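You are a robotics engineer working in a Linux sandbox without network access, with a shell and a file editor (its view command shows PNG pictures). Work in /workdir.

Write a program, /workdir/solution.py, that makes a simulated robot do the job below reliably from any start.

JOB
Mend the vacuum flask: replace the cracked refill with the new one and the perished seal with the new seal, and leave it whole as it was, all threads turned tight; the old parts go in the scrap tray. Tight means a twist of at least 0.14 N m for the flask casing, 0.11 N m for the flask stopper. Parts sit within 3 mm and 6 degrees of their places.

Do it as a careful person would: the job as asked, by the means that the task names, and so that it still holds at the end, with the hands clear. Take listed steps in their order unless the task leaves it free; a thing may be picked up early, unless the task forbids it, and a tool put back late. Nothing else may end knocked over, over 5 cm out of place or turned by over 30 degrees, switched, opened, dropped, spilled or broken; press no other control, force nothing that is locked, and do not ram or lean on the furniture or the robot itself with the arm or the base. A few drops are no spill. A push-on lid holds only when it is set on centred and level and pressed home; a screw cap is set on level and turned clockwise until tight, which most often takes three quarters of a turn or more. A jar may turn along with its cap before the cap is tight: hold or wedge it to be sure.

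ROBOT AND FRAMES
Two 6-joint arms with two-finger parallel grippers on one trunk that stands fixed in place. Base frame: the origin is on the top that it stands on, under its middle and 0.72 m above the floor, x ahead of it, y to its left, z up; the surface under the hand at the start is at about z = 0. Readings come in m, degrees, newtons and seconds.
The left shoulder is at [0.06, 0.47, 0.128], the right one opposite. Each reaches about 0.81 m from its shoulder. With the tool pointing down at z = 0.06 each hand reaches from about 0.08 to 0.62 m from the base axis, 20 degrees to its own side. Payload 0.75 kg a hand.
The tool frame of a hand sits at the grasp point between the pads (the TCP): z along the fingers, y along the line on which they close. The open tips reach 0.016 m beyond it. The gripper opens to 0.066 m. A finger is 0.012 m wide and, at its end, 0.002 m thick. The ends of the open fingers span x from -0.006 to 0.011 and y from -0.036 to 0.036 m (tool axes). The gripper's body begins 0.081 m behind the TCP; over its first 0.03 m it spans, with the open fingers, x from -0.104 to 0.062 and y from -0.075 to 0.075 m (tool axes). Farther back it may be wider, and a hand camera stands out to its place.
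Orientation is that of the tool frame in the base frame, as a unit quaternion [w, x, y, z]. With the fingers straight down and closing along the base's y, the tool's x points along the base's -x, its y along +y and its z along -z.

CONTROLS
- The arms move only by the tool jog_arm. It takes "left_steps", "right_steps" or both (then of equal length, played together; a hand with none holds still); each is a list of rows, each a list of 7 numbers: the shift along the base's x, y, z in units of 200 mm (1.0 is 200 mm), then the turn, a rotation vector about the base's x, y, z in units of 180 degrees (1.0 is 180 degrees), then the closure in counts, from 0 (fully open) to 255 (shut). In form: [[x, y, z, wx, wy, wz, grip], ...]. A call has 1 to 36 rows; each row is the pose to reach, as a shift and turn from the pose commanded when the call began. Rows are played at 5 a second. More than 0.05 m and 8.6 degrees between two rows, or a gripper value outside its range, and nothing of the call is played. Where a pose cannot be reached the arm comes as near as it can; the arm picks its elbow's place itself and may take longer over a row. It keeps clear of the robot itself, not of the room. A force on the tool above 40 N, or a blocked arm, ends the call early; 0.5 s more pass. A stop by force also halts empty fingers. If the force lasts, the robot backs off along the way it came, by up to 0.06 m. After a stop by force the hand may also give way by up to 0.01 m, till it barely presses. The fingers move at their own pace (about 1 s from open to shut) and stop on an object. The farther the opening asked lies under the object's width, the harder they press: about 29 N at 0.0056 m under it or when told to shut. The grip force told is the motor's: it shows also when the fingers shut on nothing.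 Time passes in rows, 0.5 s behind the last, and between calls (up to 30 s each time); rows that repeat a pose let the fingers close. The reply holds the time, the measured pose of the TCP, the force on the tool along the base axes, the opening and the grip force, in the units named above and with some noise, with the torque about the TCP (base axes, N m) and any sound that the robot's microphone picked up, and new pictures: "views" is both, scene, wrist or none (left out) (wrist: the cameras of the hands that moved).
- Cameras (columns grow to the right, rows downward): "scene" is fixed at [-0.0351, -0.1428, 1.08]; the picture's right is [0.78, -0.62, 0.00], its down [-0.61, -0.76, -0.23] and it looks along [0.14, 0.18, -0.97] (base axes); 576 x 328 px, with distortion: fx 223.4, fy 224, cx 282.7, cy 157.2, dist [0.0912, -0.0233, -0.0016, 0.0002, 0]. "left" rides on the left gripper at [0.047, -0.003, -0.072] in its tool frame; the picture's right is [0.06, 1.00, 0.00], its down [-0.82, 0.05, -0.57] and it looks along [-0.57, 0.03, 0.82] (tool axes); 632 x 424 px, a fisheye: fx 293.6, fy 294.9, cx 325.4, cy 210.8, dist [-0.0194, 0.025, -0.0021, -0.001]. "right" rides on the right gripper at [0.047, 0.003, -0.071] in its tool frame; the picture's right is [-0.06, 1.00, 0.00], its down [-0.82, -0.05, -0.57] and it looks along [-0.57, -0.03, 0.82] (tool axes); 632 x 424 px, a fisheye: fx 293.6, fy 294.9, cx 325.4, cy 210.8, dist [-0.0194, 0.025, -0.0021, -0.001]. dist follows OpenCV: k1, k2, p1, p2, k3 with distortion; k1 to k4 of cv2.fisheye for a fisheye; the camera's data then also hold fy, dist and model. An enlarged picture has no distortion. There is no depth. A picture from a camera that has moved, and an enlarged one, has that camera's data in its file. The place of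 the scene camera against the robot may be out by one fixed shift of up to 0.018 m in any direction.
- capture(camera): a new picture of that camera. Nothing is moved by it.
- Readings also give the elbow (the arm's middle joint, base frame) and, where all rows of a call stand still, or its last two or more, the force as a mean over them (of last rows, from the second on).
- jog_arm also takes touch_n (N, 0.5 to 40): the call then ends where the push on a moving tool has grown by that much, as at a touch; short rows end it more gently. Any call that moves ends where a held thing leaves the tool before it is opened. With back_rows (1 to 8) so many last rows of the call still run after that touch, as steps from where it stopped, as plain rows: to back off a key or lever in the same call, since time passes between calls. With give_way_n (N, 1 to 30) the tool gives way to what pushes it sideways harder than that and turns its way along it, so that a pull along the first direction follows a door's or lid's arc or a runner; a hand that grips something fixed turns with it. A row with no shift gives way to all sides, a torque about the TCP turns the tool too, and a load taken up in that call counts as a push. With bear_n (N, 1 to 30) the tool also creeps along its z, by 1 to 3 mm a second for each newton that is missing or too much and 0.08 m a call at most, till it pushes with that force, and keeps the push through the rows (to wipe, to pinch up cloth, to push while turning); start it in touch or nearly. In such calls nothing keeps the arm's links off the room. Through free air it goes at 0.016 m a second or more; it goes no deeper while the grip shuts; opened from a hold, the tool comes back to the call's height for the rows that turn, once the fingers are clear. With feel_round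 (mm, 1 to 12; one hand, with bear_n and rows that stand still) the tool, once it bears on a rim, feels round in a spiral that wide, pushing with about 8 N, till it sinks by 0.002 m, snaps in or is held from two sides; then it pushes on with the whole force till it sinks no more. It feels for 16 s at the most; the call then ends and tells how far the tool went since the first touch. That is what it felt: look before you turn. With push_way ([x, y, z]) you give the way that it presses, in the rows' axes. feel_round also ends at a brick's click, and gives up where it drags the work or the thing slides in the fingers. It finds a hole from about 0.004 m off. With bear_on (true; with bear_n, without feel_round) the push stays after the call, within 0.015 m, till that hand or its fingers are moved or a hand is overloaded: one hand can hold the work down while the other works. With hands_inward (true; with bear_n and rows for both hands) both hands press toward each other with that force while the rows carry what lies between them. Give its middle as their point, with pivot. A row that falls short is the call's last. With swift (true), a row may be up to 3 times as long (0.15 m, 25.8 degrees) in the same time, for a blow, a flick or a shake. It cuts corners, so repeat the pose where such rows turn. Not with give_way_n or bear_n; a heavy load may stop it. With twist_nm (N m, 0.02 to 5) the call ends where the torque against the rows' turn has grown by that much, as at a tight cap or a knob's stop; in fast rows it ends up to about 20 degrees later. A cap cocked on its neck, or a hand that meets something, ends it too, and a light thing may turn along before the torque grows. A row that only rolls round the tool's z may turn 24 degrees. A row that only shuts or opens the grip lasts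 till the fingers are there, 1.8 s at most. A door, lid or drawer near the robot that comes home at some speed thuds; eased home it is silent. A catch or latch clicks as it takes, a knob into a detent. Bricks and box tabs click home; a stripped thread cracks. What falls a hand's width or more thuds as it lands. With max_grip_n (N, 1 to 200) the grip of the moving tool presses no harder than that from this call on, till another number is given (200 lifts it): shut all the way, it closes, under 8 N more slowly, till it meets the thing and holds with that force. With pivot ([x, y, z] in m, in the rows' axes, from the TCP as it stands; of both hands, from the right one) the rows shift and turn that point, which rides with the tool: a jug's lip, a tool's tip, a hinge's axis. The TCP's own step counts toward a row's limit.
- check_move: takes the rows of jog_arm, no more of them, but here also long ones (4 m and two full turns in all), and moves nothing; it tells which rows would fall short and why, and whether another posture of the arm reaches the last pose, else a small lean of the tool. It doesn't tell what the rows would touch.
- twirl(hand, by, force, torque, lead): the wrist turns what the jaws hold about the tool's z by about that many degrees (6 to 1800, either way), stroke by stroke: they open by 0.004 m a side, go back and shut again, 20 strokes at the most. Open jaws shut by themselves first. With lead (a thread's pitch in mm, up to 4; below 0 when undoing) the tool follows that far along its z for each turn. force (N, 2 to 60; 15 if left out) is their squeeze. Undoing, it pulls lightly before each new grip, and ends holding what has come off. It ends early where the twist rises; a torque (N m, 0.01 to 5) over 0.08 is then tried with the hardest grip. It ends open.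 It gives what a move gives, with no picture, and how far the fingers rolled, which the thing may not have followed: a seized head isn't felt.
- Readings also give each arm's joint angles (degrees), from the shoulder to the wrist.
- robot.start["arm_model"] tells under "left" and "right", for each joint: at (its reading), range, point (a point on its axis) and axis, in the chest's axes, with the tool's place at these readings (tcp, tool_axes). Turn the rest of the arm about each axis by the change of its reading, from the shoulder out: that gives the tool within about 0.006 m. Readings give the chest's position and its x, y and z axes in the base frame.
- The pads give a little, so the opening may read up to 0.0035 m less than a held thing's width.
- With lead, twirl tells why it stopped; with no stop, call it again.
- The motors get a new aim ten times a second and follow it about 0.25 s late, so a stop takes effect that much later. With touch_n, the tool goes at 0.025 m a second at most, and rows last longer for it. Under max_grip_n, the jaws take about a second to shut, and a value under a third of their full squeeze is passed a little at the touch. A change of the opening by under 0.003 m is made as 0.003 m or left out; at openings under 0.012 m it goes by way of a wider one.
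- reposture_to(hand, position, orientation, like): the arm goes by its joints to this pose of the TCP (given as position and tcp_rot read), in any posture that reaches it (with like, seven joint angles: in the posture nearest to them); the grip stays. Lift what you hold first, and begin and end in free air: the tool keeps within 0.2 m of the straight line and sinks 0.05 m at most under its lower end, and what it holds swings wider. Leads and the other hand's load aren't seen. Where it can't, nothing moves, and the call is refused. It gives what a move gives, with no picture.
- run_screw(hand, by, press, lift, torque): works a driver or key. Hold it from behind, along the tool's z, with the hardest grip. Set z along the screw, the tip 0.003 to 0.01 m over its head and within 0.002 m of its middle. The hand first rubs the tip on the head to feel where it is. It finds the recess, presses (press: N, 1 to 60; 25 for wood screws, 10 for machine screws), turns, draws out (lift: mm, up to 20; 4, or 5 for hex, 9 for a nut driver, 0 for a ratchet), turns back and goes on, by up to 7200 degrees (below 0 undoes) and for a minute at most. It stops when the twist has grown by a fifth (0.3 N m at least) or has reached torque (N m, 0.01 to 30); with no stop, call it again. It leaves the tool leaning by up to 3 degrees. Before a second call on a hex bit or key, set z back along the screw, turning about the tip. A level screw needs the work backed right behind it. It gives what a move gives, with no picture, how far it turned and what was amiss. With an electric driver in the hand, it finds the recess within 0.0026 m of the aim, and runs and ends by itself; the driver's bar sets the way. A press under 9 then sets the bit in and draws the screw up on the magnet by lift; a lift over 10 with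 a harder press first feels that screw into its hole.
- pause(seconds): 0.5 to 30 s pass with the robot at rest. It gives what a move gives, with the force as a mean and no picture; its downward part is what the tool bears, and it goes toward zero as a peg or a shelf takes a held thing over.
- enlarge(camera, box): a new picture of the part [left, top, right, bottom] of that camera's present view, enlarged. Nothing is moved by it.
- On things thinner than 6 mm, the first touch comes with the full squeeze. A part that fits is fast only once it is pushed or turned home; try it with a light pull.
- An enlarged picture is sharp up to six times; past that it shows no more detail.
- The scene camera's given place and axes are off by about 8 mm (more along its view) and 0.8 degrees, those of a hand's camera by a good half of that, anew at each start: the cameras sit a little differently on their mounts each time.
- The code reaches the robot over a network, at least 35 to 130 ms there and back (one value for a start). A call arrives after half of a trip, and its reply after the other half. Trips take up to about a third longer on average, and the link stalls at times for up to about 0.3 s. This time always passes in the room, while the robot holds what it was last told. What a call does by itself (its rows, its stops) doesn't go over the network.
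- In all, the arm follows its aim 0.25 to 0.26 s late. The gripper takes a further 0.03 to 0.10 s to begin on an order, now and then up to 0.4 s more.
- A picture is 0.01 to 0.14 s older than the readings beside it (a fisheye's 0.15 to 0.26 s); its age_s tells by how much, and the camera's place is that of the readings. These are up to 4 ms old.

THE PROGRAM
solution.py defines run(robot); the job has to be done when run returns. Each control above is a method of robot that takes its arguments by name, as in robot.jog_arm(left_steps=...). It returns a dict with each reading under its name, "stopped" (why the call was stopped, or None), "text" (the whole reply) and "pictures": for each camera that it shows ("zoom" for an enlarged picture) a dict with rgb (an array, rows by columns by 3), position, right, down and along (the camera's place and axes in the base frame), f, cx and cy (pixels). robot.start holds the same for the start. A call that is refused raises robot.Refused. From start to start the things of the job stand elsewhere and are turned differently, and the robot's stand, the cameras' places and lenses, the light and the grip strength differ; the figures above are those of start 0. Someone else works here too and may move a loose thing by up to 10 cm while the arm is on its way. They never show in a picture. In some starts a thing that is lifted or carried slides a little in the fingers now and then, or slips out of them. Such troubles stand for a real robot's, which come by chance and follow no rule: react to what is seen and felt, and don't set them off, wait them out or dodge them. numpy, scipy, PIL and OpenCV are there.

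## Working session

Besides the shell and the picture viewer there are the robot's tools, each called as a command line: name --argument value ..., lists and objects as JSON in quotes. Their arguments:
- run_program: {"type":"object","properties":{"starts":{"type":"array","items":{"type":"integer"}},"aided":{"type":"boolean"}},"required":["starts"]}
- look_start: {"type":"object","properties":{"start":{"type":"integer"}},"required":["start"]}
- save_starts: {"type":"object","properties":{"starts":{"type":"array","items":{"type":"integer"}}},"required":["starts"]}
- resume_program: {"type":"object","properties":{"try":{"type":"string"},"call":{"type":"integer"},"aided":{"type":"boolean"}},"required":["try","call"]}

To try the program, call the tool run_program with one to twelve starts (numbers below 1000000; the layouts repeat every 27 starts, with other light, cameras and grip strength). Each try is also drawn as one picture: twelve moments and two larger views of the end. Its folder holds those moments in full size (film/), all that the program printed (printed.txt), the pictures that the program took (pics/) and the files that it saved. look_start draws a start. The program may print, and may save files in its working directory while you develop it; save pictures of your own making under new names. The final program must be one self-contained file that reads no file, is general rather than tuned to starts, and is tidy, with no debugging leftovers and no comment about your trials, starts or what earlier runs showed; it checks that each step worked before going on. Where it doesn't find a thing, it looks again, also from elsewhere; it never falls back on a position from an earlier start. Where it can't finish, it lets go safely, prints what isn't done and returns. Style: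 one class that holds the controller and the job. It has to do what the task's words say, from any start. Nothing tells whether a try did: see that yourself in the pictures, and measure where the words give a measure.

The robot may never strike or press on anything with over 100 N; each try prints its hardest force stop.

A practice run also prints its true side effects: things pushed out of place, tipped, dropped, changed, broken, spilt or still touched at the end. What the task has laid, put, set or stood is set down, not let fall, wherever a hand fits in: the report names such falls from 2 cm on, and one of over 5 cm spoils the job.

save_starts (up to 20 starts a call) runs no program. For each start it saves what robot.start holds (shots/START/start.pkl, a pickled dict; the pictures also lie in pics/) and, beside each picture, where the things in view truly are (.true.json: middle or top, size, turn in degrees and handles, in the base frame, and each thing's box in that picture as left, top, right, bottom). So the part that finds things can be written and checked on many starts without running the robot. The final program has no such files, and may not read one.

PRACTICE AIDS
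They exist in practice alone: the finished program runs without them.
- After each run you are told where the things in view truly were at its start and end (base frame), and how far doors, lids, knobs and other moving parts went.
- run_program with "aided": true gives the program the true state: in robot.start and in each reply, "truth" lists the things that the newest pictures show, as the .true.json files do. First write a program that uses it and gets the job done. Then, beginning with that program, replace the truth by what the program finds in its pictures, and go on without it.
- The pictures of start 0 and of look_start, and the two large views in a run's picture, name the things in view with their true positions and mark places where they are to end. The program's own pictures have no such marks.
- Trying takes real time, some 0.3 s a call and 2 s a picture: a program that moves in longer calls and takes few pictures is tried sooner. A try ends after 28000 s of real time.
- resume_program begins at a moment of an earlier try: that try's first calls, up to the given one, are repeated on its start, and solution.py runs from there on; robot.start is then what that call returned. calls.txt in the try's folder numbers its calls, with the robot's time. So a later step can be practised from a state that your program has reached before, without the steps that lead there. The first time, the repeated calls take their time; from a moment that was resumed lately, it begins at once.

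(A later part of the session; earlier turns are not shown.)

```bash
cd /workdir && cat src/e_ctrl.py
```

```text
class FlaskMender:
    """The controller of both arms, and the job."""

    def __init__(self, robot):
        self.robot = robot
        self.reading = dict(robot.start)
        # What is believed of both arms' errors and of the things' places, and the covariance of that.
        self.belief = np.zeros(24)
        self.doubt = np.diag(np.tile(ERROR_SIZE, 2) ** 2)
        self.belief, self.doubt = np.pad(self.belief, (0, 3 * len(THINGS))), np.pad(self.doubt, (0, 3 * len(THINGS)))
        self.hands = []
        for first, side in ((0, "left"), (12, "right")):
            self.hands.append(Record(
                side=side, slots=np.arange(first, first + 12), errors=self.belief[first:first + 12],
                tips_seen=(FINGERTIPS - CAMERA_AT[side]) @ CAMERA_AXES[side], lens=make_view(robot.start["pictures"][side]),
                closure=OPEN, load=None, table_colour=None, last_look=np.zeros(6)))
        self.things = []
        for first, (name, shape) in zip(range(24, len(self.belief), 3), THINGS):
            self.things.append(Record(name=name, shape=shape, slots=np.arange(first, first + 3),
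                                      place=self.belief[first:first + 3], standing=False))
        self.flask, self.casing, self.refill, self.seal, self.old_seal, self.foot, self.stack = self.things
        self.overviews = []
        self.worker = self.holder = self.work = None
        self.tray = self.bare = self.clutter = self.off_table = None

    # ---- Readings and the model of the arms ----

    def call(self, control, **arguments):
        reply = getattr(self.robot, control)(**arguments)
        self.reading.update(reply)
        return reply

    def opening(self, hand):
        return self.reading[hand.side + "_opening"]

    def read_pose(self, hand):
        w, x, y, z = self.reading[hand.side + "_tcp_rot"]
        return np.array(self.reading[hand.side + "_position"]), Rotation.from_quat([x, y, z, w]).as_matrix()

    def joints(self, hand):
        """The joint angles as read, sharpened by the finer reading of the tool's pose."""
        told = np.radians(np.delete(self.reading[hand.side + "_joint angles"], 2))
        sharp = inverse(hand.side, *self.read_pose(hand), told[3])
        return sharp if np.abs(sharp - told).max() < 0.03 else told

    def pose(self, hand, joints=None, errors=None):
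        """Where the pinch point truly is, and the tool's true axes."""
        joints = self.joints(hand) if joints is None else joints
        errors = hand.errors if errors is None else errors
        tcp, axes = forward(hand.side, joints + errors[:6])[:2]
        return tcp + errors[6:9] + axes @ PINCH, axes

    def solve(self, hand, point, axes):
        """The joint readings that truly put the pinch point there; NaN where the arm can't."""
        joints = inverse(hand.side, point - axes @ PINCH - hand.errors[6:9], axes) - hand.errors[:6]
        within = ((joints > JOINT_LOW) & (joints < JOINT_HIGH)).all(-1, keepdims=True)
        return np.where(within, joints, np.nan)

    def camera(self, hand, joints, errors=None):
        errors = hand.errors if errors is None else errors
        point, axes = self.pose(hand, joints, errors)
        camera_axes = axes @ turned(errors[9:]) @ CAMERA_AXES[hand.side]
        return point + axes @ (FINGERTIPS - PINCH) - camera_axes @ hand.tips_seen, camera_axes

    def place_view(self, hand, view, joints=None, opening=None):
        """Gives a view the true place of its camera, and of the fingers and the post in front of it."""
        view.hand = hand
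        view.joints = self.joints(hand) if joints is None else joints
        view.opening = self.opening(hand) if opening is None else opening
        view.eye, view.axes = self.camera(hand, view.joints)
        point, axes = self.pose(hand, view.joints)
        corners = FINGER + FINGERTIPS - PINCH + [0, view.opening / 2, 0]
        shaft = SHAFT_FOOT + grid([-0.03, 0.03], [-0.03, 0.03]).reshape(-1, 1, 3) + np.outer([0.04, 0.6], SHAFT_WAY)
        solids = [point + (corners * [1, side, 1]) @ axes.T for side in (-1, 1)] + [shaft.reshape(-1, 3)]
        view.screens = [ConvexHull(solid).equations - [0, 0, 0, 0.0005] for solid in solids]
        return view

    # ---- Plain moves ----

    def play(self, hand, poses, closure=None, **options):
        """Takes the tool through poses (as read), one to a row."""
        hand.closure = hand.closure if closure is None else closure
        tcp, axes = self.read_pose(hand)
        for first in range(0, len(poses), 36):
            part = poses[first:first + 36]
            rows = [[*((p - tcp) / 0.2).tolist(), *(turn_between(axes, a) / np.pi).tolist(), hand.closure]
                    for p, a in part]
            reply = self.call("jog_arm", **{hand.side + "_steps": rows}, views="none", **options)
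            if reply["stopped"]:
                break
            tcp, axes = part[-1]
        return reply

    def nudge(self, hand, shift=(0, 0, 0), turn=(0, 0, 0), step=0.02, hold=0, **options):
        """Shifts and turns the tool along a straight line."""
        tcp, axes = self.read_pose(hand)
        shift, turn = np.array(shift, float), np.array(turn, float)
        count = int(max(np.linalg.norm(shift) / step, np.linalg.norm(turn) / 0.12)) + 1
        poses = [(tcp + shift * k / count, turned(turn * k / count) @ axes) for k in range(1, count + 1)]
        return self.play(hand, poses + poses[-1:] * hold, **options)

    def way_to(self, hand, point, axes):
        """The shift and turn, as read, that would bring the hand to a true pose."""
        joints = inverse(hand.side, point - axes @ PINCH - hand.errors[6:9], axes, self.joints(hand)[3])
        if np.isnan(joints).any():
            raise RuntimeError(f"the {hand.side} hand can't reach its aim")
        aim, aim_axes = forward(hand.side, joints - hand.errors[:6])[:2]
        tcp, now = self.read_pose(hand)
        return aim - tcp, turn_between(now, aim_axes)

    def glide(self, hand, point, axes, **options):
        return self.nudge(hand, *self.way_to(hand, point, axes), **options)

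    def settle(self, hand, point, axes, within=0.001):
        """Goes to a true pose nearby and works off what the soft joints leave over."""
        for attempt in range(7):
            shift, turn = self.way_to(hand, point, axes)
            if np.linalg.norm(shift * [1, 1, 0.6]) < within and np.linalg.norm(turn) < 10 * within + 0.002:
                return
            gain = 1.0 if attempt == 0 and np.linalg.norm(shift) > 0.008 else 0.7
            self.nudge(hand, gain * shift, gain * turn)

    def grip(self, hand, closure, **options):
        return self.nudge(hand, hold=2, closure=closure, **options)

    # ---- Keeping clear ----

    def balls(self, hand, joints, load=None):
        """Balls (x, y, z, radius) that cover the hand, its load and, last of all, nine for the arm."""
        tcp, axes, elbow, wrist = forward(hand.side, joints + hand.errors[:6])
        finger = FINGER_BALLS + [0, WIDEST / 2, 0, 0]
        local = np.vstack([finger, finger * [1, -1, 1, 1], HAND_BALLS] + ([] if load is None else [load.balls]))
        middles = [tcp[..., None, :] + np.einsum("...ij,kj->...ki", axes, local[:, :3])]
        for start, end, shares in ((wrist, elbow, [0.15, 0.3, 0.45, 0.6, 0.8]), (elbow, SHOULDER[hand.side], [0, 0.2, 0.4, 0.6])):
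            middles.append(start[..., None, :] + (end - start)[..., None, :] * np.array(shares)[:, None])
        middles = np.concatenate(middles, -2) + hand.errors[6:9]
        radii = np.r_[local[:, 3], [0.04] * 5, [0.055] * 4]
        return np.concatenate([middles, np.broadcast_to(radii[:, None], middles.shape[:-1] + (1,))], -1)

    def room_at(self, points, ignore=(), clutter=True):
        """The distance of points from the post, the tray, the job's things and whatever else stands there."""
        gaps = [gap_to_cylinder(points, SHAFT_FOOT, POST_RADIUS, POST_HEIGHT),
                np.linalg.norm(np.cross(points - SHAFT_FOOT, SHAFT_WAY), axis=-1) - SHAFT_RADIUS]
        gaps += [gap_to_cylinder(points, thing.place, thing.shape.radius, thing.place[2] + thing.shape.height)
                 for thing in self.things if thing.standing and thing.name not in [other.name for other in ignore]]
        if self.tray is not None:
            gaps.append(gap_to_prism(gap_to_tray(self.tray, points), points, TRAY_RIM))
        if self.clutter is not None and clutter:
            gaps.append(gap_to_prism(on_map(self.clutter, points), points, CLUTTER_HEIGHT))
        return np.min(gaps, 0)

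    def clearance(self, hand, joints, ignore=(), load=None, others=None, table=False):
        """The least gap round the arm in each of these postures; -1 for one that it can't take.

        others are the balls of the other arm; left out, that arm counts where it now is.
        """
        balls = self.balls(hand, joints, load)
        middles, radii = balls[..., :3], balls[..., 3]
        gaps = self.room_at(middles, ignore)
        for side, shoulder in SHOULDER.items():
            part = slice(0, -9 if side == hand.side else None)
            for radius, height in ((0.105, 0.02), (0.062, 0.17)):
                gaps[..., part] = np.minimum(gaps[..., part], gap_to_cylinder(middles[..., part, :], shoulder, radius, height))
        other = self.hands[hand is self.hands[0]]
        others = self.balls(other, self.joints(other), other.load) if others is None else others
        if len(others):
            apart = cdist(np.nan_to_num(middles).reshape(-1, 3), others[:, :3]) - others[:, 3]
            gaps = np.minimum(gaps, apart.min(1).reshape(gaps.shape))
        if table:
            gaps = np.minimum(gaps, middles[..., 2] + 0.016)
        return np.nan_to_num((gaps - radii).min(-1), nan=-1.0)

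    def plan_route(self, hand, goal, ignore=()):
        """Corners (joint angles) of a short, low way to the goal that keeps well clear of everything."""
        start = self.joints(hand)
        ends, end_axes = self.pose(hand, np.array([start, goal]))
        middle, middle_axes = self.pose(hand, (start + goal) / 2)
        detours = grid(*[[0, -0.06, 0.06, -0.13, 0.13]] * 2).reshape(-1, 3)
        routes = []
        for level in (0, 0.05, 0.1, 0.15, 0.19, 0.23, 0.27, 0.3, 0.33):
            raised = np.vstack([ends, middle + detours])
            raised[:, 2] = np.maximum(raised[:, 2], level)
            corners = self.solve(hand, raised, np.concatenate([end_axes, [middle_axes] * len(detours)]))
            corners[:2] = np.where(np.isnan(corners[:2]), [start, goal], corners[:2])
            routes += [[start, corners[0], via, corners[1], goal]
                       for via in [corners[:2].mean(0), *corners[2:]] if not np.isnan(via).any()]
        routes = np.array(routes)
        legs = np.diff(routes, axis=1)
        postures = routes[:, :-1, None] + legs[:, :, None] * np.linspace(0.05, 1, 12)[:, None]
        gaps = self.clearance(hand, postures, ignore, hand.load, table=True)
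        lengths = np.linalg.norm(legs * [1, 1, 1, 0.5, 0.5, 0.2], axis=-1)
        tight = 8 * risk_of(gaps)
        cost = lengths.sum(1) + (tight.mean(2) * (lengths + 0.1)).sum(1) + 0.3 * tight.max((1, 2))
        heights = self.pose(hand, routes[:, 1:4])[0][..., 2].mean(1)
        # A load travels low, where a slip does least harm; an empty hand passes over whatever may have been moved.
        cost += 8 * heights if hand.load else 60 * np.maximum(0.23 - heights, 0) * max(0, np.linalg.norm((ends[1] - ends[0])[:2]) - 0.06)
        best = cost.argmin()
        return routes[best], gaps[best].min()

    def travel(self, hand, point, axes, ignore=()):
        """Takes the hand through free air to a true pose."""
        goal = self.solve(hand, point, axes)
        if np.isnan(goal).any():
            raise RuntimeError(f"the {hand.side} hand can't reach its aim")
        corners, gap = self.plan_route(hand, goal, ignore)
        pace = 0.02 if hand.load is not None else 0.04
        poses = []
        for start, end in zip(corners[:-1], corners[1:]):
            tcps, turns = forward(hand.side, np.linspace(start, end, 41))[:2]
            shift = np.linalg.norm(np.diff(tcps, axis=0), axis=1).max()
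            turn = max(np.linalg.norm(turn_between(a, b)) for a, b in zip(turns[:-1], turns[1:]))
            count = int(np.ceil(40 * max(shift / pace, turn / 0.13, np.abs(end - start).max() / 40 / 0.15) - 0.02))
            tcps, turns = forward(hand.side, np.linspace(start, end, count + 1))[:2]
            if hand.load:
                tcps[:, 2] = np.linspace(tcps[0, 2], tcps[-1, 2], count + 1)
            poses += list(zip(tcps[1:], turns[1:]))
        if poses:
            return self.play(hand, poses)

    # ---- Looking ----

    def close_up(self, hand, points, margin=0.012):
        """An enlarged picture round these points."""
        self.call("pause", seconds=0.5)
        lens = self.place_view(hand, hand.lens)
        pixels = project(lens, (points[:, None] + margin * np.vstack([np.eye(3), -np.eye(3)])).reshape(-1, 3))
        size = np.array(lens.rgb.shape[1::-1])
        box = np.r_[np.clip(pixels.min(0), 0, size - 40), np.clip(pixels.max(0), 40, size)]
        picture = self.call("enlarge", camera=hand.side, box=[int(edge) for edge in box])["pictures"]["zoom"]
        return self.place_view(hand, make_view(picture))

    def find_own_fingers(self, hand):
        """Learns how the camera sits on the hand."""
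        view = make_view(self.call("enlarge", camera=hand.side, box=[130, 60, 520, 320])["pictures"]["zoom"])
        view.eye, view.axes = CAMERA_AT[hand.side], CAMERA_AXES[hand.side]
        tips, share = find_fingertips(view, self.opening(hand))
        if share > 0.5:
            hand.tips_seen = (tips - view.eye) @ view.axes
        return share > 0.5

    def put(self, thing, place, spread=0.005):
        """Notes that a thing now stands at about this place."""
        thing.place[:], thing.standing = place, True
        self.doubt[thing.slots] = self.doubt[:, thing.slots] = 0
        self.doubt[thing.slots, thing.slots] = np.array([spread, spread, 0.0003]) ** 2

    def inspect(self, view, thing):
        """Fits an upright thing to a view; if it is there, its place and the arm's errors are corrected by that."""
        hand, top = view.hand, thing.place + UP * thing.shape.height
        self.place_view(hand, view, view.joints, view.opening)
        moved, hand.last_look = np.abs(view.joints - hand.last_look).max(), view.joints
        self.doubt[hand.slots, hand.slots] += ERROR_DRIFT ** 2 * min(1.0, 0.05 + moved)
        effect = np.zeros((6, len(self.belief)))
        effect[:3, thing.slots] = np.eye(3)
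        for slot, change in zip(hand.slots, 1e-4 * np.eye(12)):
            eye, axes = self.camera(hand, view.joints, hand.errors + change)
            turn = turn_between(view.axes, axes)
            effect[:, slot] = -1e4 * np.r_[eye - view.eye + np.cross(turn, top - view.eye), turn]
        expected = effect @ self.doubt @ effect.T
        found = match(view, thing.shape, thing.place, UP, expected + loosely(0.001, 0.3))
        self.debug_fit(view, thing, found)
        if found.share < 0.6:
            return False
        miss = np.r_[found.top - top, np.cross(UP, found.axis)[:2]]
        weight = np.linalg.inv((expected + found.doubt * (1 + (4 * (1 - found.share)) ** 4))[:5, :5])
        surprise = miss @ weight @ miss
        self.debug_surprise(surprise)
        if surprise > 25:
            return False
        gain = self.doubt @ effect[:5].T @ weight
        self.belief += gain @ miss
        self.doubt -= gain @ effect[:5] @ self.doubt
        self.doubt = (self.doubt + self.doubt.T) / 2
        return True

    def shows(self, view, thing):
        """How much of a thing's outline lies free in a view."""
        points = outline(Record(**{**vars(view), "screens": []}), thing.shape, thing.place, UP)[0]
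        ends = thing.place + np.outer([0, thing.shape.height], UP)
        if len(points) < 20 or not in_sight(Record(**{**vars(view), "screens": []}), ends).all():
            return 0.0
        rays = points[:, None] + (view.eye - points)[:, None] * np.linspace(0.02, 0.9, 30)[:, None]
        return float((in_sight(view, points) & (self.room_at(rays, [thing], False).min(1) > 0)).mean())

    def study(self, thing, views):
        """Inspects a thing in those views that show it well; tells in how many it was found."""
        good = [view for view in views if self.shows(view, thing) > 0.7]
        count = sum(self.inspect(view, thing) for view in sorted(good, key=lambda view: unit(view.eye - thing.place)[2]))
        for view in views:
            self.place_view(view.hand, view, view.joints, view.opening)
        return count

    def locate(self, thing, views):
        """Searches the views for a thing: of the likeliest places it takes the one that most views confirm."""
        thing.standing = False
        points = map_points(0.01)
        allowed = (self.room_at(points) > 0.5 * thing.shape.radius) & (ring_mean(self.bare, 0.035, 0.06) > 0.4)
        reach = np.min([np.linalg.norm((points - shoulder)[..., :2], axis=-1) for shoulder in SHOULDER.values()], 0)
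        allowed &= (reach > 0.11) & (reach < 0.6)
        before, best = (self.belief.copy(), self.doubt.copy()), (0, None, None)
        for place, merit in peaks(likeness(views, thing.shape) * allowed, 3):
            self.debug_peak(thing, place, merit)
            if merit > 0.06:
                self.put(thing, place, 0.004 if self.flask.standing else 0.02)
                best = max(best, (merit * self.study(thing, views), self.belief.copy(), self.doubt.copy()), key=lambda tried: tried[0])
                self.belief[:], self.doubt[:] = before
        thing.standing = best[0] > 0
        if thing.standing:
            self.belief[:], self.doubt[:] = best[1:]
        for view in views:
            self.place_view(view.hand, view, view.joints, view.opening)
        return thing.standing

    def map_bare_table(self):
        bare = sum(from_above(view, "table", 0.0)[0] > 0.5 for view in self.overviews) > 0
        patches = cv2.connectedComponents((ring_mean(bare, 0, 0.012) > 0.9).astype(np.uint8))[1]
        self.bare = ring_mean(patches == 1 + np.bincount(patches.ravel(), minlength=2)[1:].argmax(), 0, 0.012) > 0.02

    def map_table(self):
        """Maps where the table has been seen bare; whatever else stands on it is kept clear of."""
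        self.map_bare_table()
        bare = self.bare
        table = np.zeros(MAP_SHAPE, np.uint8)
        cv2.fillConvexPoly(table, cv2.convexHull(cv2.findNonZero(bare.astype(np.uint8))), 1)
        self.off_table = MAP_CELL * cv2.distanceTransform(table, cv2.DIST_L2, 5)
        self.tray = self.clutter = None
        self.tray = find_tray(self.overviews, self.off_table > 0.05)
        points = map_points()
        known = self.room_at(points) < 0.02
        for shoulder in SHOULDER.values():
            known |= (np.abs(points - shoulder + [0.04, 0, 0])[..., :2] < [0.16, 0.125]).all(-1)
        unknown = (self.off_table > 0) & ~bare & ~known
        unknown = ring_mean(ring_mean(unknown, 0, 0.032) > 0.97, 0, 0.045) * unknown > 0.01
        self.clutter = MAP_CELL * cv2.distanceTransform((~unknown).astype(np.uint8), cv2.DIST_L2, 5)

    def take_stock(self):
        """Finds everything in the overviews taken so far."""
        middle = grid(np.arange(0, 0.25, 0.01), np.arange(-0.35, 0.35, 0.01))
        for hand in self.hands:
            hand.table_colour = np.median(np.vstack([sample(view.rgb, project(view, middle))[in_sight(view, middle)]
                                                     for view in self.overviews if view.hand is hand]), 0)
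        self.map_bare_table()
        self.locate(self.flask, self.overviews)
        self.map_table()
        self.locate(self.seal, self.overviews)
        self.locate(self.refill, self.overviews)

    def measure(self, hand, thing):
        """Looks closely at a standing thing; true if it is where it is expected, and its place is then exact."""
        ends = thing.place + np.outer([0, thing.shape.height], UP)
        view = self.close_up(hand, ends, thing.shape.radius + 0.01)
        if self.inspect(view, thing):
            return True
        before = self.belief.copy(), self.doubt.copy()
        self.put(thing, thing.place, 0.008)
        self.doubt[hand.slots, hand.slots] += (0.4 * ERROR_SIZE) ** 2
        if self.inspect(view, thing):
            return True
        self.belief[:], self.doubt[:] = before
        return False

    def overview(self, hand):
        self.call("pause", seconds=0.5)
        view = self.place_view(hand, make_view(self.call("capture", camera=hand.side)["pictures"][hand.side]))
        self.overviews.append(view)
        return view

    def survey(self, hand, stations):
        """Takes pictures from above; stations (x, y, bearing, dip) are given for the left hand."""
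        mirror = 1 if hand.side == "left" else -1
        for x, y, bearing, dip in stations:
            self.travel(hand, np.array([x, y * mirror, SAFE_HEIGHT]), attitude(bearing * mirror, dip))
            self.overview(hand)
```

```bash
cd /workdir && cat src/f_plan.py src/g_skills.py; cat dev/m.sh dev/dbg.py dev/x2.py
```

```text
    # ---- Planning ----

    def risk(self, hand, points, axes, **options):
        """The risk of poses: that of their least clearance, and more for awkward postures."""
        joints = self.solve(hand, points, axes)
        near_limit = np.maximum(1 - np.minimum(joints - JOINT_LOW, JOINT_HIGH - joints).min(-1) / 0.1, 0)
        straight_wrist = np.maximum(1 - np.abs(joints[..., 4]) / 0.26, 0)
        risk = risk_of(self.clearance(hand, joints, **options)) + near_limit ** 2 + 10 * straight_wrist ** 2
        return np.nan_to_num(risk, nan=1e6)

    def plan_pick(self, hand, thing, dips=(90,), ignore=(), others=None):
        """The attitude in which the hand best looks at a thing from above and takes it, with its risk."""
        offsets, slopes = np.array([(offset, dip) for dip in dips for offset in
                                    (range(-180, 180, 10) if dip == 90 else range(-30, 31, 10))]).T
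        bearings = bearing_of(thing.place - SHOULDER[hand.side]) + offsets
        axes, above = attitude(bearings, slopes), thing.shape.height + HOVER
        places = np.stack([thing.place + height * UP - back * toward(bearings)
                           for height, back in ((thing.shape.grip, 0), (above, 0), (above, thing.shape.stand_back))])
        risks = self.risk(hand, places, axes, ignore=[thing, *ignore], others=others).max(0)
        best = np.argmin(risks + 4e-4 * np.abs(offsets) + 0.01 * (90 - slopes))
        return Record(axes=axes[best], bearing=bearings[best], dip=slopes[best], risk=risks[best] + 0.01 * (max(dips) - slopes[best]))

    def reach_of(self, hand, points):
        return np.linalg.norm((points - SHOULDER[hand.side])[..., :2], axis=-1)

    def free_spots(self, thing):
        """Places on the table where a thing can stand."""
        spots, radius = map_points()[::6, ::6].reshape(-1, 3), thing.shape.radius
        return spots[(on_map(self.off_table, spots) > radius + 0.015) & (self.room_at(spots + 0.005 * UP, [thing]) > radius + 0.025)]

    def poses_at_work(self, spot, bearing):
        """Per hand, the places of the pinch and the attitudes that the work on a spot takes."""
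        holds = [(spot + UP * hold.height + toward(bearing) * (hold.past - back), attitude(bearing, hold.dip))
                 for hold in (FOOT_HOLD, REFILL_HOLD) for back in (0, 0.05)]
        turns = [(spot + UP * height + 0 * toward(bearing), attitude(bearing + 180 + roll))
                 for height, roll in ((FLASK.grip, -STROKE / 2), (FLASK.grip, STROKE / 2), (FLASK.grip, 0), (LIFTED, 0))]
        return [(hand, *map(np.array, zip(*poses))) for hand, poses in ((self.holder, holds), (self.worker, turns))]

    def waiting_risks(self, work):
        """By name, for the parts that wait on the table: the risk that they are in the way or hard to take in their turn."""
        holder, worker = (self.balls(hand, self.solve(hand, points, axes))
                          for hand, points, axes in self.poses_at_work(work.spot, work.bearing))
        reserved = np.vstack([*holder, *worker])
        waiting = [thing for thing in (self.refill, self.seal, self.casing) if thing.standing]
        return {thing.name: self.plan_pick(self.worker, thing, ignore=waiting[:k], others=holder[0]).risk + risk_of(
                    (gap_to_cylinder(reserved[:, :3], thing.place, thing.shape.radius, thing.shape.height) - reserved[:, 3]).min())
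                for k, thing in enumerate(waiting)}

    def choose_work_spot(self):
        """Where the flask is best worked on, and from which bearing the holder comes."""
        start = self.flask.place.copy()
        spots = self.free_spots(self.flask)
        spots = np.vstack([start, spots[(self.reach_of(self.worker, spots) < 0.45) & (self.reach_of(self.holder, spots) < 0.76)]])
        offsets = np.arange(-37.5, 38, 7.5)
        bearings = bearing_of(spots - SHOULDER[self.holder.side])[:, None] + offsets
        poses = self.poses_at_work(spots[:, None], bearings)
        cleared, as_it_is = (sum(self.risk(*pose, ignore=ignore, others=[]).max(0) for pose in poses)
                             for ignore in (self.things, [self.flask]))
        carrying = np.r_[0, 0.4 * MOVING_RISK + 0.3 * np.linalg.norm(spots[1:] - start, axis=1)]
        cleared += carrying[:, None] + 0.004 * np.abs(offsets)
        least = np.minimum(as_it_is + carrying[:, None] + 0.004 * np.abs(offsets), cleared + MOVING_RISK)
        best = Record(risk=np.inf)
        for k in np.argsort(least.min(1))[:250]:
            if least[k].min() >= best.risk:
                break
            work = Record(spot=spots[k], bearing=bearings[k, least[k].argmin()], risk=cleared[k, least[k].argmin()])
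            self.flask.place[:] = work.spot
            risks = self.waiting_risks(work)
            work.risk += sum(min(risks[thing.name], self.moving_risk(thing)) for thing in (self.refill, self.seal))
            best = min(best, work, key=lambda choice: choice.risk)
        self.flask.place[:] = start
        return best

    def moving_risk(self, thing):
        return MOVING_RISK + self.plan_pick(self.worker, thing, ANY_DIP, others=[]).risk

    def choose_spot(self, hand, thing, near, dip, rate, good=0.0):
        """The nearest free spot for a thing whose risk, for the hand and by the given rating, is about good."""
        spots, before = self.free_spots(thing), (thing.place.copy(), thing.standing)
        spots = spots[self.reach_of(hand, spots) < (0.55 if dip == 90 else 0.7)]
        best, thing.standing = Record(risk=np.inf), True
        for spot in spots[np.argsort(np.linalg.norm(spots - near, axis=1))][:600]:
            thing.place[:] = spot
            plan = self.plan_pick(hand, thing, [dip])
            if plan.risk < best.risk - 0.03:
                plan.risk, plan.spot = plan.risk + rate(), spot
                best = plan if plan.risk < best.risk - 0.03 else best
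            if best.risk < good + 0.06:
                break
        thing.place[:], thing.standing = before
        return best

    # ---- Handling ----

    def go_straight(self, hand, point, axes, step=0.02, within=0.001, **options):
        """A straight way in short stretches, each of which corrects the last one's drift."""
        start = self.pose(hand)[0]
        count = int(np.linalg.norm(point - start) / step) + 1
        for k in range(1, count + 1):
            reply = self.glide(hand, start + (point - start) * k / count, axes, step=step / 3, **options)
            if reply["stopped"]:
                return reply["stopped"]
        if within:
            self.settle(hand, point, axes, within)

    def hold(self, hand, name, shape, base):
        """Notes that the hand now carries an upright part whose base is there."""
        point, axes = self.pose(hand)
        heights = np.linspace(min(shape.radius, shape.height / 2), max(shape.height - shape.radius, shape.height / 2), 5)
        middles = (base + np.outer(heights, UP) - point) @ axes + PINCH
        hand.load = Record(name=name, base=(base - point) @ axes, axis=axes[2].copy(),
                           balls=np.column_stack([middles, [shape.radius] * 5]))

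    def pinch_for(self, hand, base, axes):
        """Where the pinch has to be for the load's base to be at a place."""
        return base - axes @ hand.load.base

    def close_on(self, hand, width, force):
        """Shuts the fingers; true if something of that width is between them."""
        self.grip(hand, SHUT, max_grip_n=force)
        return abs(self.opening(hand) - width + 0.0015) < 0.004

    def look_and_reach(self, hand, thing, dips):
        """Brings the open hand over a standing thing and down round it; the plan if that worked."""
        plan = self.plan_pick(hand, thing, dips)
        above = UP * (thing.shape.height + HOVER)
        self.travel(hand, thing.place + above + 0.015 * UP - thing.shape.stand_back * toward(plan.bearing), plan.axes)
        if not self.measure(hand, thing):
            return None
        self.settle(hand, thing.place + above, plan.axes, 0.0015)
        if not self.measure(hand, thing):
            return None
        self.settle(hand, thing.place + above, plan.axes)
        self.go_straight(hand, thing.place + UP * thing.shape.grip, plan.axes)
        return plan

    def pick(self, hand, thing, dips=(90,)):
        """Takes a standing thing from above and lifts it a little."""
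        plan = self.look_and_reach(hand, thing, dips)
        if not plan:
            raise RuntimeError("not there")
        if not self.close_on(hand, 2 * thing.shape.radius, thing.shape.squeeze):
            raise RuntimeError("no grip")
        self.hold(hand, thing.name, thing.shape, thing.place)
        thing.standing = False
        self.nudge(hand, UP * 0.022, step=0.008)
        return plan

    def lower(self, hand, point, axes, beyond=0.004, touch=5):
        """Lowers the pinch to a height and a little beyond, or till the load touches."""
        self.settle(hand, point + 0.008 * UP, axes, 0.002)
        return self.glide(hand, point - beyond * UP, axes, step=0.003, touch_n=touch)["stopped"]

    def let_go(self, hand, rise):
        self.grip(hand, OPEN)
        hand.load = None
        point, axes = self.pose(hand)
        self.go_straight(hand, point + UP * rise, axes, step=0.03, within=None)

    def set_down(self, hand, thing, plan):
        """Carries the load to the planned spot and stands it there."""
        point = self.pinch_for(hand, plan.spot, plan.axes)
        self.travel(hand, point + UP * 0.02, plan.axes)
        self.lower(hand, point, plan.axes)
        point, axes = self.pose(hand)
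        self.put(thing, (point + axes @ hand.load.base) * [1, 1, 0] + UP * plan.spot[2], 0.003)
        self.let_go(hand, thing.shape.height - thing.shape.grip + 0.025)

    def take_from_side(self, thing, hold, width, force):
        """The holder looks at the thing on the work spot, comes in level and grips it."""
        hand, way = self.holder, toward(self.work.bearing)
        axes = attitude(self.work.bearing, hold.dip)
        self.travel(hand, thing.place + UP * (hold.height + 0.035) - 0.075 * way, axes)
        if not self.measure(hand, thing):
            raise RuntimeError("not there")
        self.settle(hand, thing.place + UP * (hold.height + 0.006) - 0.045 * way, axes, 0.0015)
        if not self.measure(hand, thing):
            raise RuntimeError("not there")
        self.go_straight(hand, thing.place + UP * hold.height + hold.past * way, axes)
        if not self.close_on(hand, width, force):
            raise RuntimeError("no grip")

    def back_out(self):
        """The holder opens and leaves the way it came."""
        self.grip(self.holder, OPEN)
        point, axes = self.pose(self.holder)
        self.go_straight(self.holder, point - 0.065 * toward(self.work.bearing) + 0.025 * UP, axes, step=0.03, within=None)

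    def stroke(self, thing, way, **options):
        """One turn of the worker's wrist with the casing gripped, and back open; way 1 undoes. True if it was stopped."""
        hand, middle = self.worker, self.work.bearing + 180
        self.settle(hand, thing.place + UP * thing.shape.grip, attitude(middle - way * STROKE / 2), 0.0012)
        self.grip(hand, SHUT, max_grip_n=200)
        stopped = self.nudge(hand, turn=UP * np.radians(way * STROKE), **options)["stopped"]
        self.grip(hand, OPEN)
        return stopped

    def park(self, hand):
        mirror = 1 if hand.side == "left" else -1
        self.travel(hand, np.array([0.22, 0.4 * mirror, SAFE_HEIGHT]), attitude(-90 * mirror))

    # ---- The job ----

    def look_around(self):
        for hand in self.hands:
            point, axes = self.pose(hand)
            if point[2] < SAFE_HEIGHT - 0.03:
                self.glide(hand, np.r_[point[:2], SAFE_HEIGHT - 0.02], axes)
            self.find_own_fingers(hand)
            self.park(hand)
        for hand in self.hands:
            self.survey(hand, STATIONS)
        self.take_stock()
        self.holder, self.worker = sorted(self.hands, key=lambda hand: self.reach_of(hand, self.tray.place))

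    def make_room(self):
        """Stands the flask where both hands can work on it, and the spare parts out of their way."""
        hand, self.work = self.worker, self.choose_work_spot()
        if np.linalg.norm(self.work.spot - self.flask.place) > 0.005:
            dip = self.pick(hand, self.flask, ANY_DIP).dip
            self.flask.place[:] = self.work.spot
            self.set_down(hand, self.flask, Record(**vars(self.plan_pick(hand, self.flask, [dip])), spot=self.work.spot))
        for thing in (self.refill, self.seal):
            if self.waiting_risks(self.work)[thing.name] > self.moving_risk(thing):
                dip = self.pick(hand, thing, ANY_DIP).dip
                self.set_down(hand, thing, self.choose_spot(hand, thing, thing.place.copy(), dip,
                                                            lambda: sum(self.waiting_risks(self.work).values())))
        self.park(hand)

    def grip_flask(self):
        self.take_from_side(self.flask, FOOT_HOLD, 0.062, 200)
        hand, axes = self.worker, attitude(self.work.bearing + 180)
        above = UP * (FLASK.height + HOVER)
        self.travel(hand, self.flask.place + above + 0.015 * UP + 0.03 * toward(self.work.bearing), axes)
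        self.measure(hand, self.flask)
        self.settle(hand, self.flask.place + above, axes, 0.0015)
        self.measure(hand, self.flask)
        self.settle(hand, self.flask.place + above, axes)
        self.go_straight(hand, self.flask.place + UP * FLASK.grip, axes)

    def unscrew(self):
        for _ in range(12):
            self.stroke(self.flask, 1)

    def park_casing(self):
        hand, axes = self.worker, attitude(self.work.bearing + 180)
        self.settle(hand, self.flask.place + UP * FLASK.grip, axes)
        self.close_on(hand, 0.062, 200)
        self.hold(hand, "casing", CASING, self.flask.place + UP * 0.03)
        self.go_straight(hand, self.flask.place + UP * LIFTED, axes, within=None)
        self.flask.standing = False
        self.put(self.foot, self.flask.place, 0.001)
        self.put(self.stack, self.flask.place, 0.001)
        rate = lambda: sum(self.waiting_risks(self.work).values())
        self.set_down(hand, self.casing, self.choose_spot(hand, self.casing, self.work.spot, 90, rate, rate()))
#!/bin/bash
cd /workdir; cat src/*.py dev/dbg.py "$@" > solution.py; python3 -m pyflakes solution.py 2>/dev/null; python3 -c "import ast;ast.parse(open('/workdir/solution.py').read())"

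import pickle, os, time, traceback
np.set_printoptions(precision=4, suppress=True, linewidth=200)
OUT=open('out.txt','w')
def say(*a): print(*a,file=OUT,flush=True)
def mm(v): return (np.asarray(v)*1000).round(1)
TN={'flask':'flask foot','casing':'flask casing','new refill':'new refill','new seal':'new seal','old seal':'perished seal','foot':'flask foot','old refill':'cracked refill'}
class Dbg(FlaskMender):
    def __init__(s,robot):
        s.n=0; s.k=0; s.truth={}; s.log=[]; s.fits=[]; s.quiet=False
        super().__init__(robot); s.note(robot.start)
    def note(s,r):
        for t in r.get('truth') or []:
            if 'centre' in t: s.truth[t['name']]=t
    def call(s,control,**kw):
        s.n+=1
        try: r=super().call(control,**kw)
        except s.robot.Refused as e: say(f'   !! [{s.n}] REFUSED',control,str(e)[:300]); raise
        s.note(r); s.log.append((s.n,control,kw,{k:v for k,v in r.items() if k not in('pictures','text','truth')}))
        odd=[x[:170] for x in r['text'].split('\n') if not x.startswith(('left_','right_','chest','time_s','left joints','right joints','truth')) and 'times; it has' not in x and x.strip() and x!='taken']
        if odd: say(f'   !! [{s.n}]',control,odd)
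        return r
    def show(s,h,tag=''):
        L=s.reading; p,R=s.pose(h); n=h.side
        say(f"[{s.n}] {tag} {n[0]} p={mm(p)} z={np.degrees(R[:2,2]).round(1)} F={L[n+'_ft_force']} T={L[n+'_wrist_torque']} o={L[n+'_opening']} gf={L[n+'_grip_force']}")
    def tr(s,*names):
        for n,t in s.truth.items():
            if any(a in n for a in names) and 'carton' not in n: say('   T',n,t['centre'],'yaw',t['yaw'],'tilt',t['tilt'],t['foot_top_z'])
    def snap(s,h,tag=None):
        s.call('pause',seconds=0.5); r=s.call('capture',camera=h if isinstance(h,str) else h.side); rgb=list(r['pictures'].values())[0]['rgb']
        cv2.imwrite(f'snap{s.n:03d}{tag or ""}.jpg',cv2.cvtColor(rgb,cv2.COLOR_RGB2BGR))
    def keep(s,h,points,margin,tag):
        v=s.close_up(h,np.array(points),margin); cv2.imwrite(f'snap{s.n:03d}{tag}.jpg',cv2.cvtColor(v.rgb,cv2.COLOR_RGB2BGR)); s.fits.append(dict(name=tag,n=s.n,view=plain(v),truth=dict(s.truth))); return v
    def plan_route(s,hand,goal,ignore=()):
        c,g=super().plan_route(hand,goal,ignore)
        if g<0.008: say(f'   [{s.n}] route {hand.side} gap {g*1000:.0f} to',mm(s.pose(hand,goal)[0]))
        return c,g
    def travel(s,hand,point,axes,*a,**k):
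        r=super().travel(hand,point,axes,*a,**k); d=np.degrees(s.joints(hand)-s.solve(hand,point,axes))
        if np.abs(d).max()>6: say(f'   [{s.n}] travel ended off',d.round(0),'at',np.degrees(s.joints(hand)).round(0))
        return r
    def debug_peak(s,*a): pass
    def debug_surprise(s,x):
        if x>12 and not s.quiet: say(f'      surprise {x:.0f}')
    def debug_fit(s,view,thing,found,shape=None):
        s.quiet=view.fisheye is not None
        if s.quiet: return
        s.k+=1; im=cv2.cvtColor(view.rgb,cv2.COLOR_RGB2BGR).copy(); shape=shape or thing.shape
        for p in project(view,outline(view,shape,found.base,found.axis)[0]): cv2.circle(im,(int(p[0]*8),int(p[1]*8)),9,(0,255,0),-1,cv2.LINE_AA,3)
        cv2.imwrite(f'fit{s.n:03d}.jpg',im); h=shape.height
        say(f'   [{s.n}] fit {view.hand.side[0]} {thing.name} {found.share:.2f} off',mm(found.base+found.axis*h-thing.place-UP*h),'tilt',np.degrees(found.axis[:2]).round(1))
        s.fits.append(dict(name=thing.name,n=s.n,view=plain(view),base=found.base,axis=found.axis,place=thing.place.copy(),truth=dict(s.truth)))
    def save(s,name):
        d={k:v for k,v in vars(s).items() if k not in('robot','log','fits','reading')}
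        pickle.dump(d,open(f'state_{name}.pkl','wb')); say(f'== saved {name} at call {s.n} t={s.reading["time_s"]}')
    def load(s,path):
        fresh={t.name:t.shape for t in s.things}; vars(s).update(pickle.load(open(path,'rb')))
        for h in s.hands: h.errors=s.belief[h.slots[0]:h.slots[-1]+1]
        for t in s.things: t.place=s.belief[t.slots[0]:t.slots[-1]+1]; t.shape=fresh[t.name]
    def steps(s,*names):
        for n in names: getattr(s,n)(); s.save(n)
    def dump(s): pickle.dump(dict(log=s.log,fits=s.fits),open('log.pkl','wb'))
def plain(v): return {k:(x.side if k=='hand' else x) for k,x in vars(v).items()}
def run(robot):
    s=Dbg(robot)
    try: main(s)
    except Exception: say(traceback.format_exc())
    s.dump()
def main(s):
    s.steps('look_around','make_room'); say(s.work); s.tr('flask foot')
    s.steps('grip_flask','unscrew'); s.tr('flask')
    s.steps('park_casing'); s.tr('flask')
```

```bash
cd /workdir && ls runs | tail -5 && ls runs/022*/ | head -60 && cut -c1-220 runs/022*/out.txt | head -70
```

```text
021_start319
021_start348
021_start55
021_start83
022_start27
calls.txt
film
film.png
fit043.jpg
fit047.jpg
fit079.jpg
fit083.jpg
fit093.jpg
fit096.jpg
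log.pkl
out.txt
pics
printed.txt
solution.py
state_grip_flask.pkl
state_look_around.pkl
state_make_room.pkl
state_park_casing.pkl
state_unscrew.pkl
== saved look_around at call 40 t=57.8
   [43] fit r flask 0.88 off [1.1 1.3 0.1] tilt [-0.3  0. ]
   [47] fit r flask 0.84 off [ 0.3 -0.2 -0.3] tilt [0.  0.1]
== saved make_room at call 76 t=118.5
namespace(spot=array([ 0.235, -0.11 ,  0.   ]), bearing=np.float64(-73.21016962881527), risk=np.float64(0.32140007949009874))
   T flask foot [0.238, -0.112, 0.018] yaw -147.0 tilt 0 [0.0, 0.036]
   !! [77] jog_arm ["left hand out of reach, approached as far as the arm can: row 16 (row 16: the arm can't take that pose from this posture; short by 0.023 m and 0.0 degrees)"]
   [77] travel ended off [ -0. -15. -10.  -9.  26.   9.] at [ 72.   4. 112.  -6.   2.   9.]
   [79] fit l flask 0.89 off [ 1.6 -5.3  0.6] tilt [-0.4 -0.9]
   [83] fit l flask 0.84 off [-3.5  1.   0.3] tilt [0.  0.2]
   [93] fit r flask 0.86 off [-1.7  1.7  0.9] tilt [ 0.2 -0. ]
   [96] fit r flask 0.85 off [ 0.  -0.2 -0.2] tilt [-0.   0.2]
== saved grip_flask at call 107 t=152.8
== saved unscrew at call 193 t=279.0
   T flask foot [0.236, -0.114, 0.018] yaw -147.0 tilt 1 [0.0, 0.037]
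   T flask casing [0.237, -0.115, 0.108] yaw 84.0 tilt 1 [0.029, 0.188]
   T flask cup [0.238, -0.116, 0.184] yaw 84.0 tilt 1 [0.16, 0.209]
   !! [202] jog_arm ['stops so far: 1, the hardest at 40 N', 'stopped in row 4 (right hand): the force on the tool passed its limit at 40 N (the readings are from after the stop); the commanded pose is now the measured o
   [202] route right gap -58 to [ 265.  -215.3  124.6]
   !! [203] jog_arm ['stops so far: 2, the hardest at 40 N', 'stopped in row 14 (right hand): the arm was blocked; the commanded pose is now the measured one']
   [203] travel ended off [-12.  10. -21.   3.  15. -42.] at [ 38.   6.  91.   7.  88. -58.]
   !! [204] jog_arm ['stops so far: 2, the hardest at 40 N']
   !! [205] jog_arm ['stops so far: 2, the hardest at 40 N']
   !! [206] jog_arm ['stops so far: 3, the hardest at 40 N', 'stopped in row 1 (right hand): the arm was blocked; the commanded pose is now the measured one']
   !! [207] jog_arm ['stops so far: 3, the hardest at 40 N']
   !! [208] jog_arm ['stops so far: 3, the hardest at 40 N']
   !! [209] jog_arm ['stops so far: 3, the hardest at 40 N']
   !! [210] jog_arm ['stops so far: 3, the hardest at 40 N']
   !! [211] jog_arm ['stops so far: 3, the hardest at 40 N', "stopped in row 5 (right hand): the force on the tool changed by as much as was asked; the commanded pose now lies on the row's line, as far along as the tool 
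   !! [212] jog_arm ['stops so far: 3, the hardest at 40 N']
   !! [213] jog_arm ['stops so far: 3, the hardest at 40 N']
   !! [214] jog_arm ['stops so far: 3, the hardest at 40 N']
   !! [215] jog_arm ['stops so far: 3, the hardest at 40 N']
   !! [216] jog_arm ['stops so far: 3, the hardest at 40 N']
== saved park_casing at call 216 t=308.9
   T flask foot [0.278, -0.111, 0.046] yaw -173.0 tilt 95 [0.006, 0.087]
   T flask casing [0.292, -0.199, 0.039] yaw 6.0 tilt 95 [-0.01, 0.087]
   T flask cup [0.304, -0.274, 0.033] yaw 6.0 tilt 95 [-0.011, 0.077]
```

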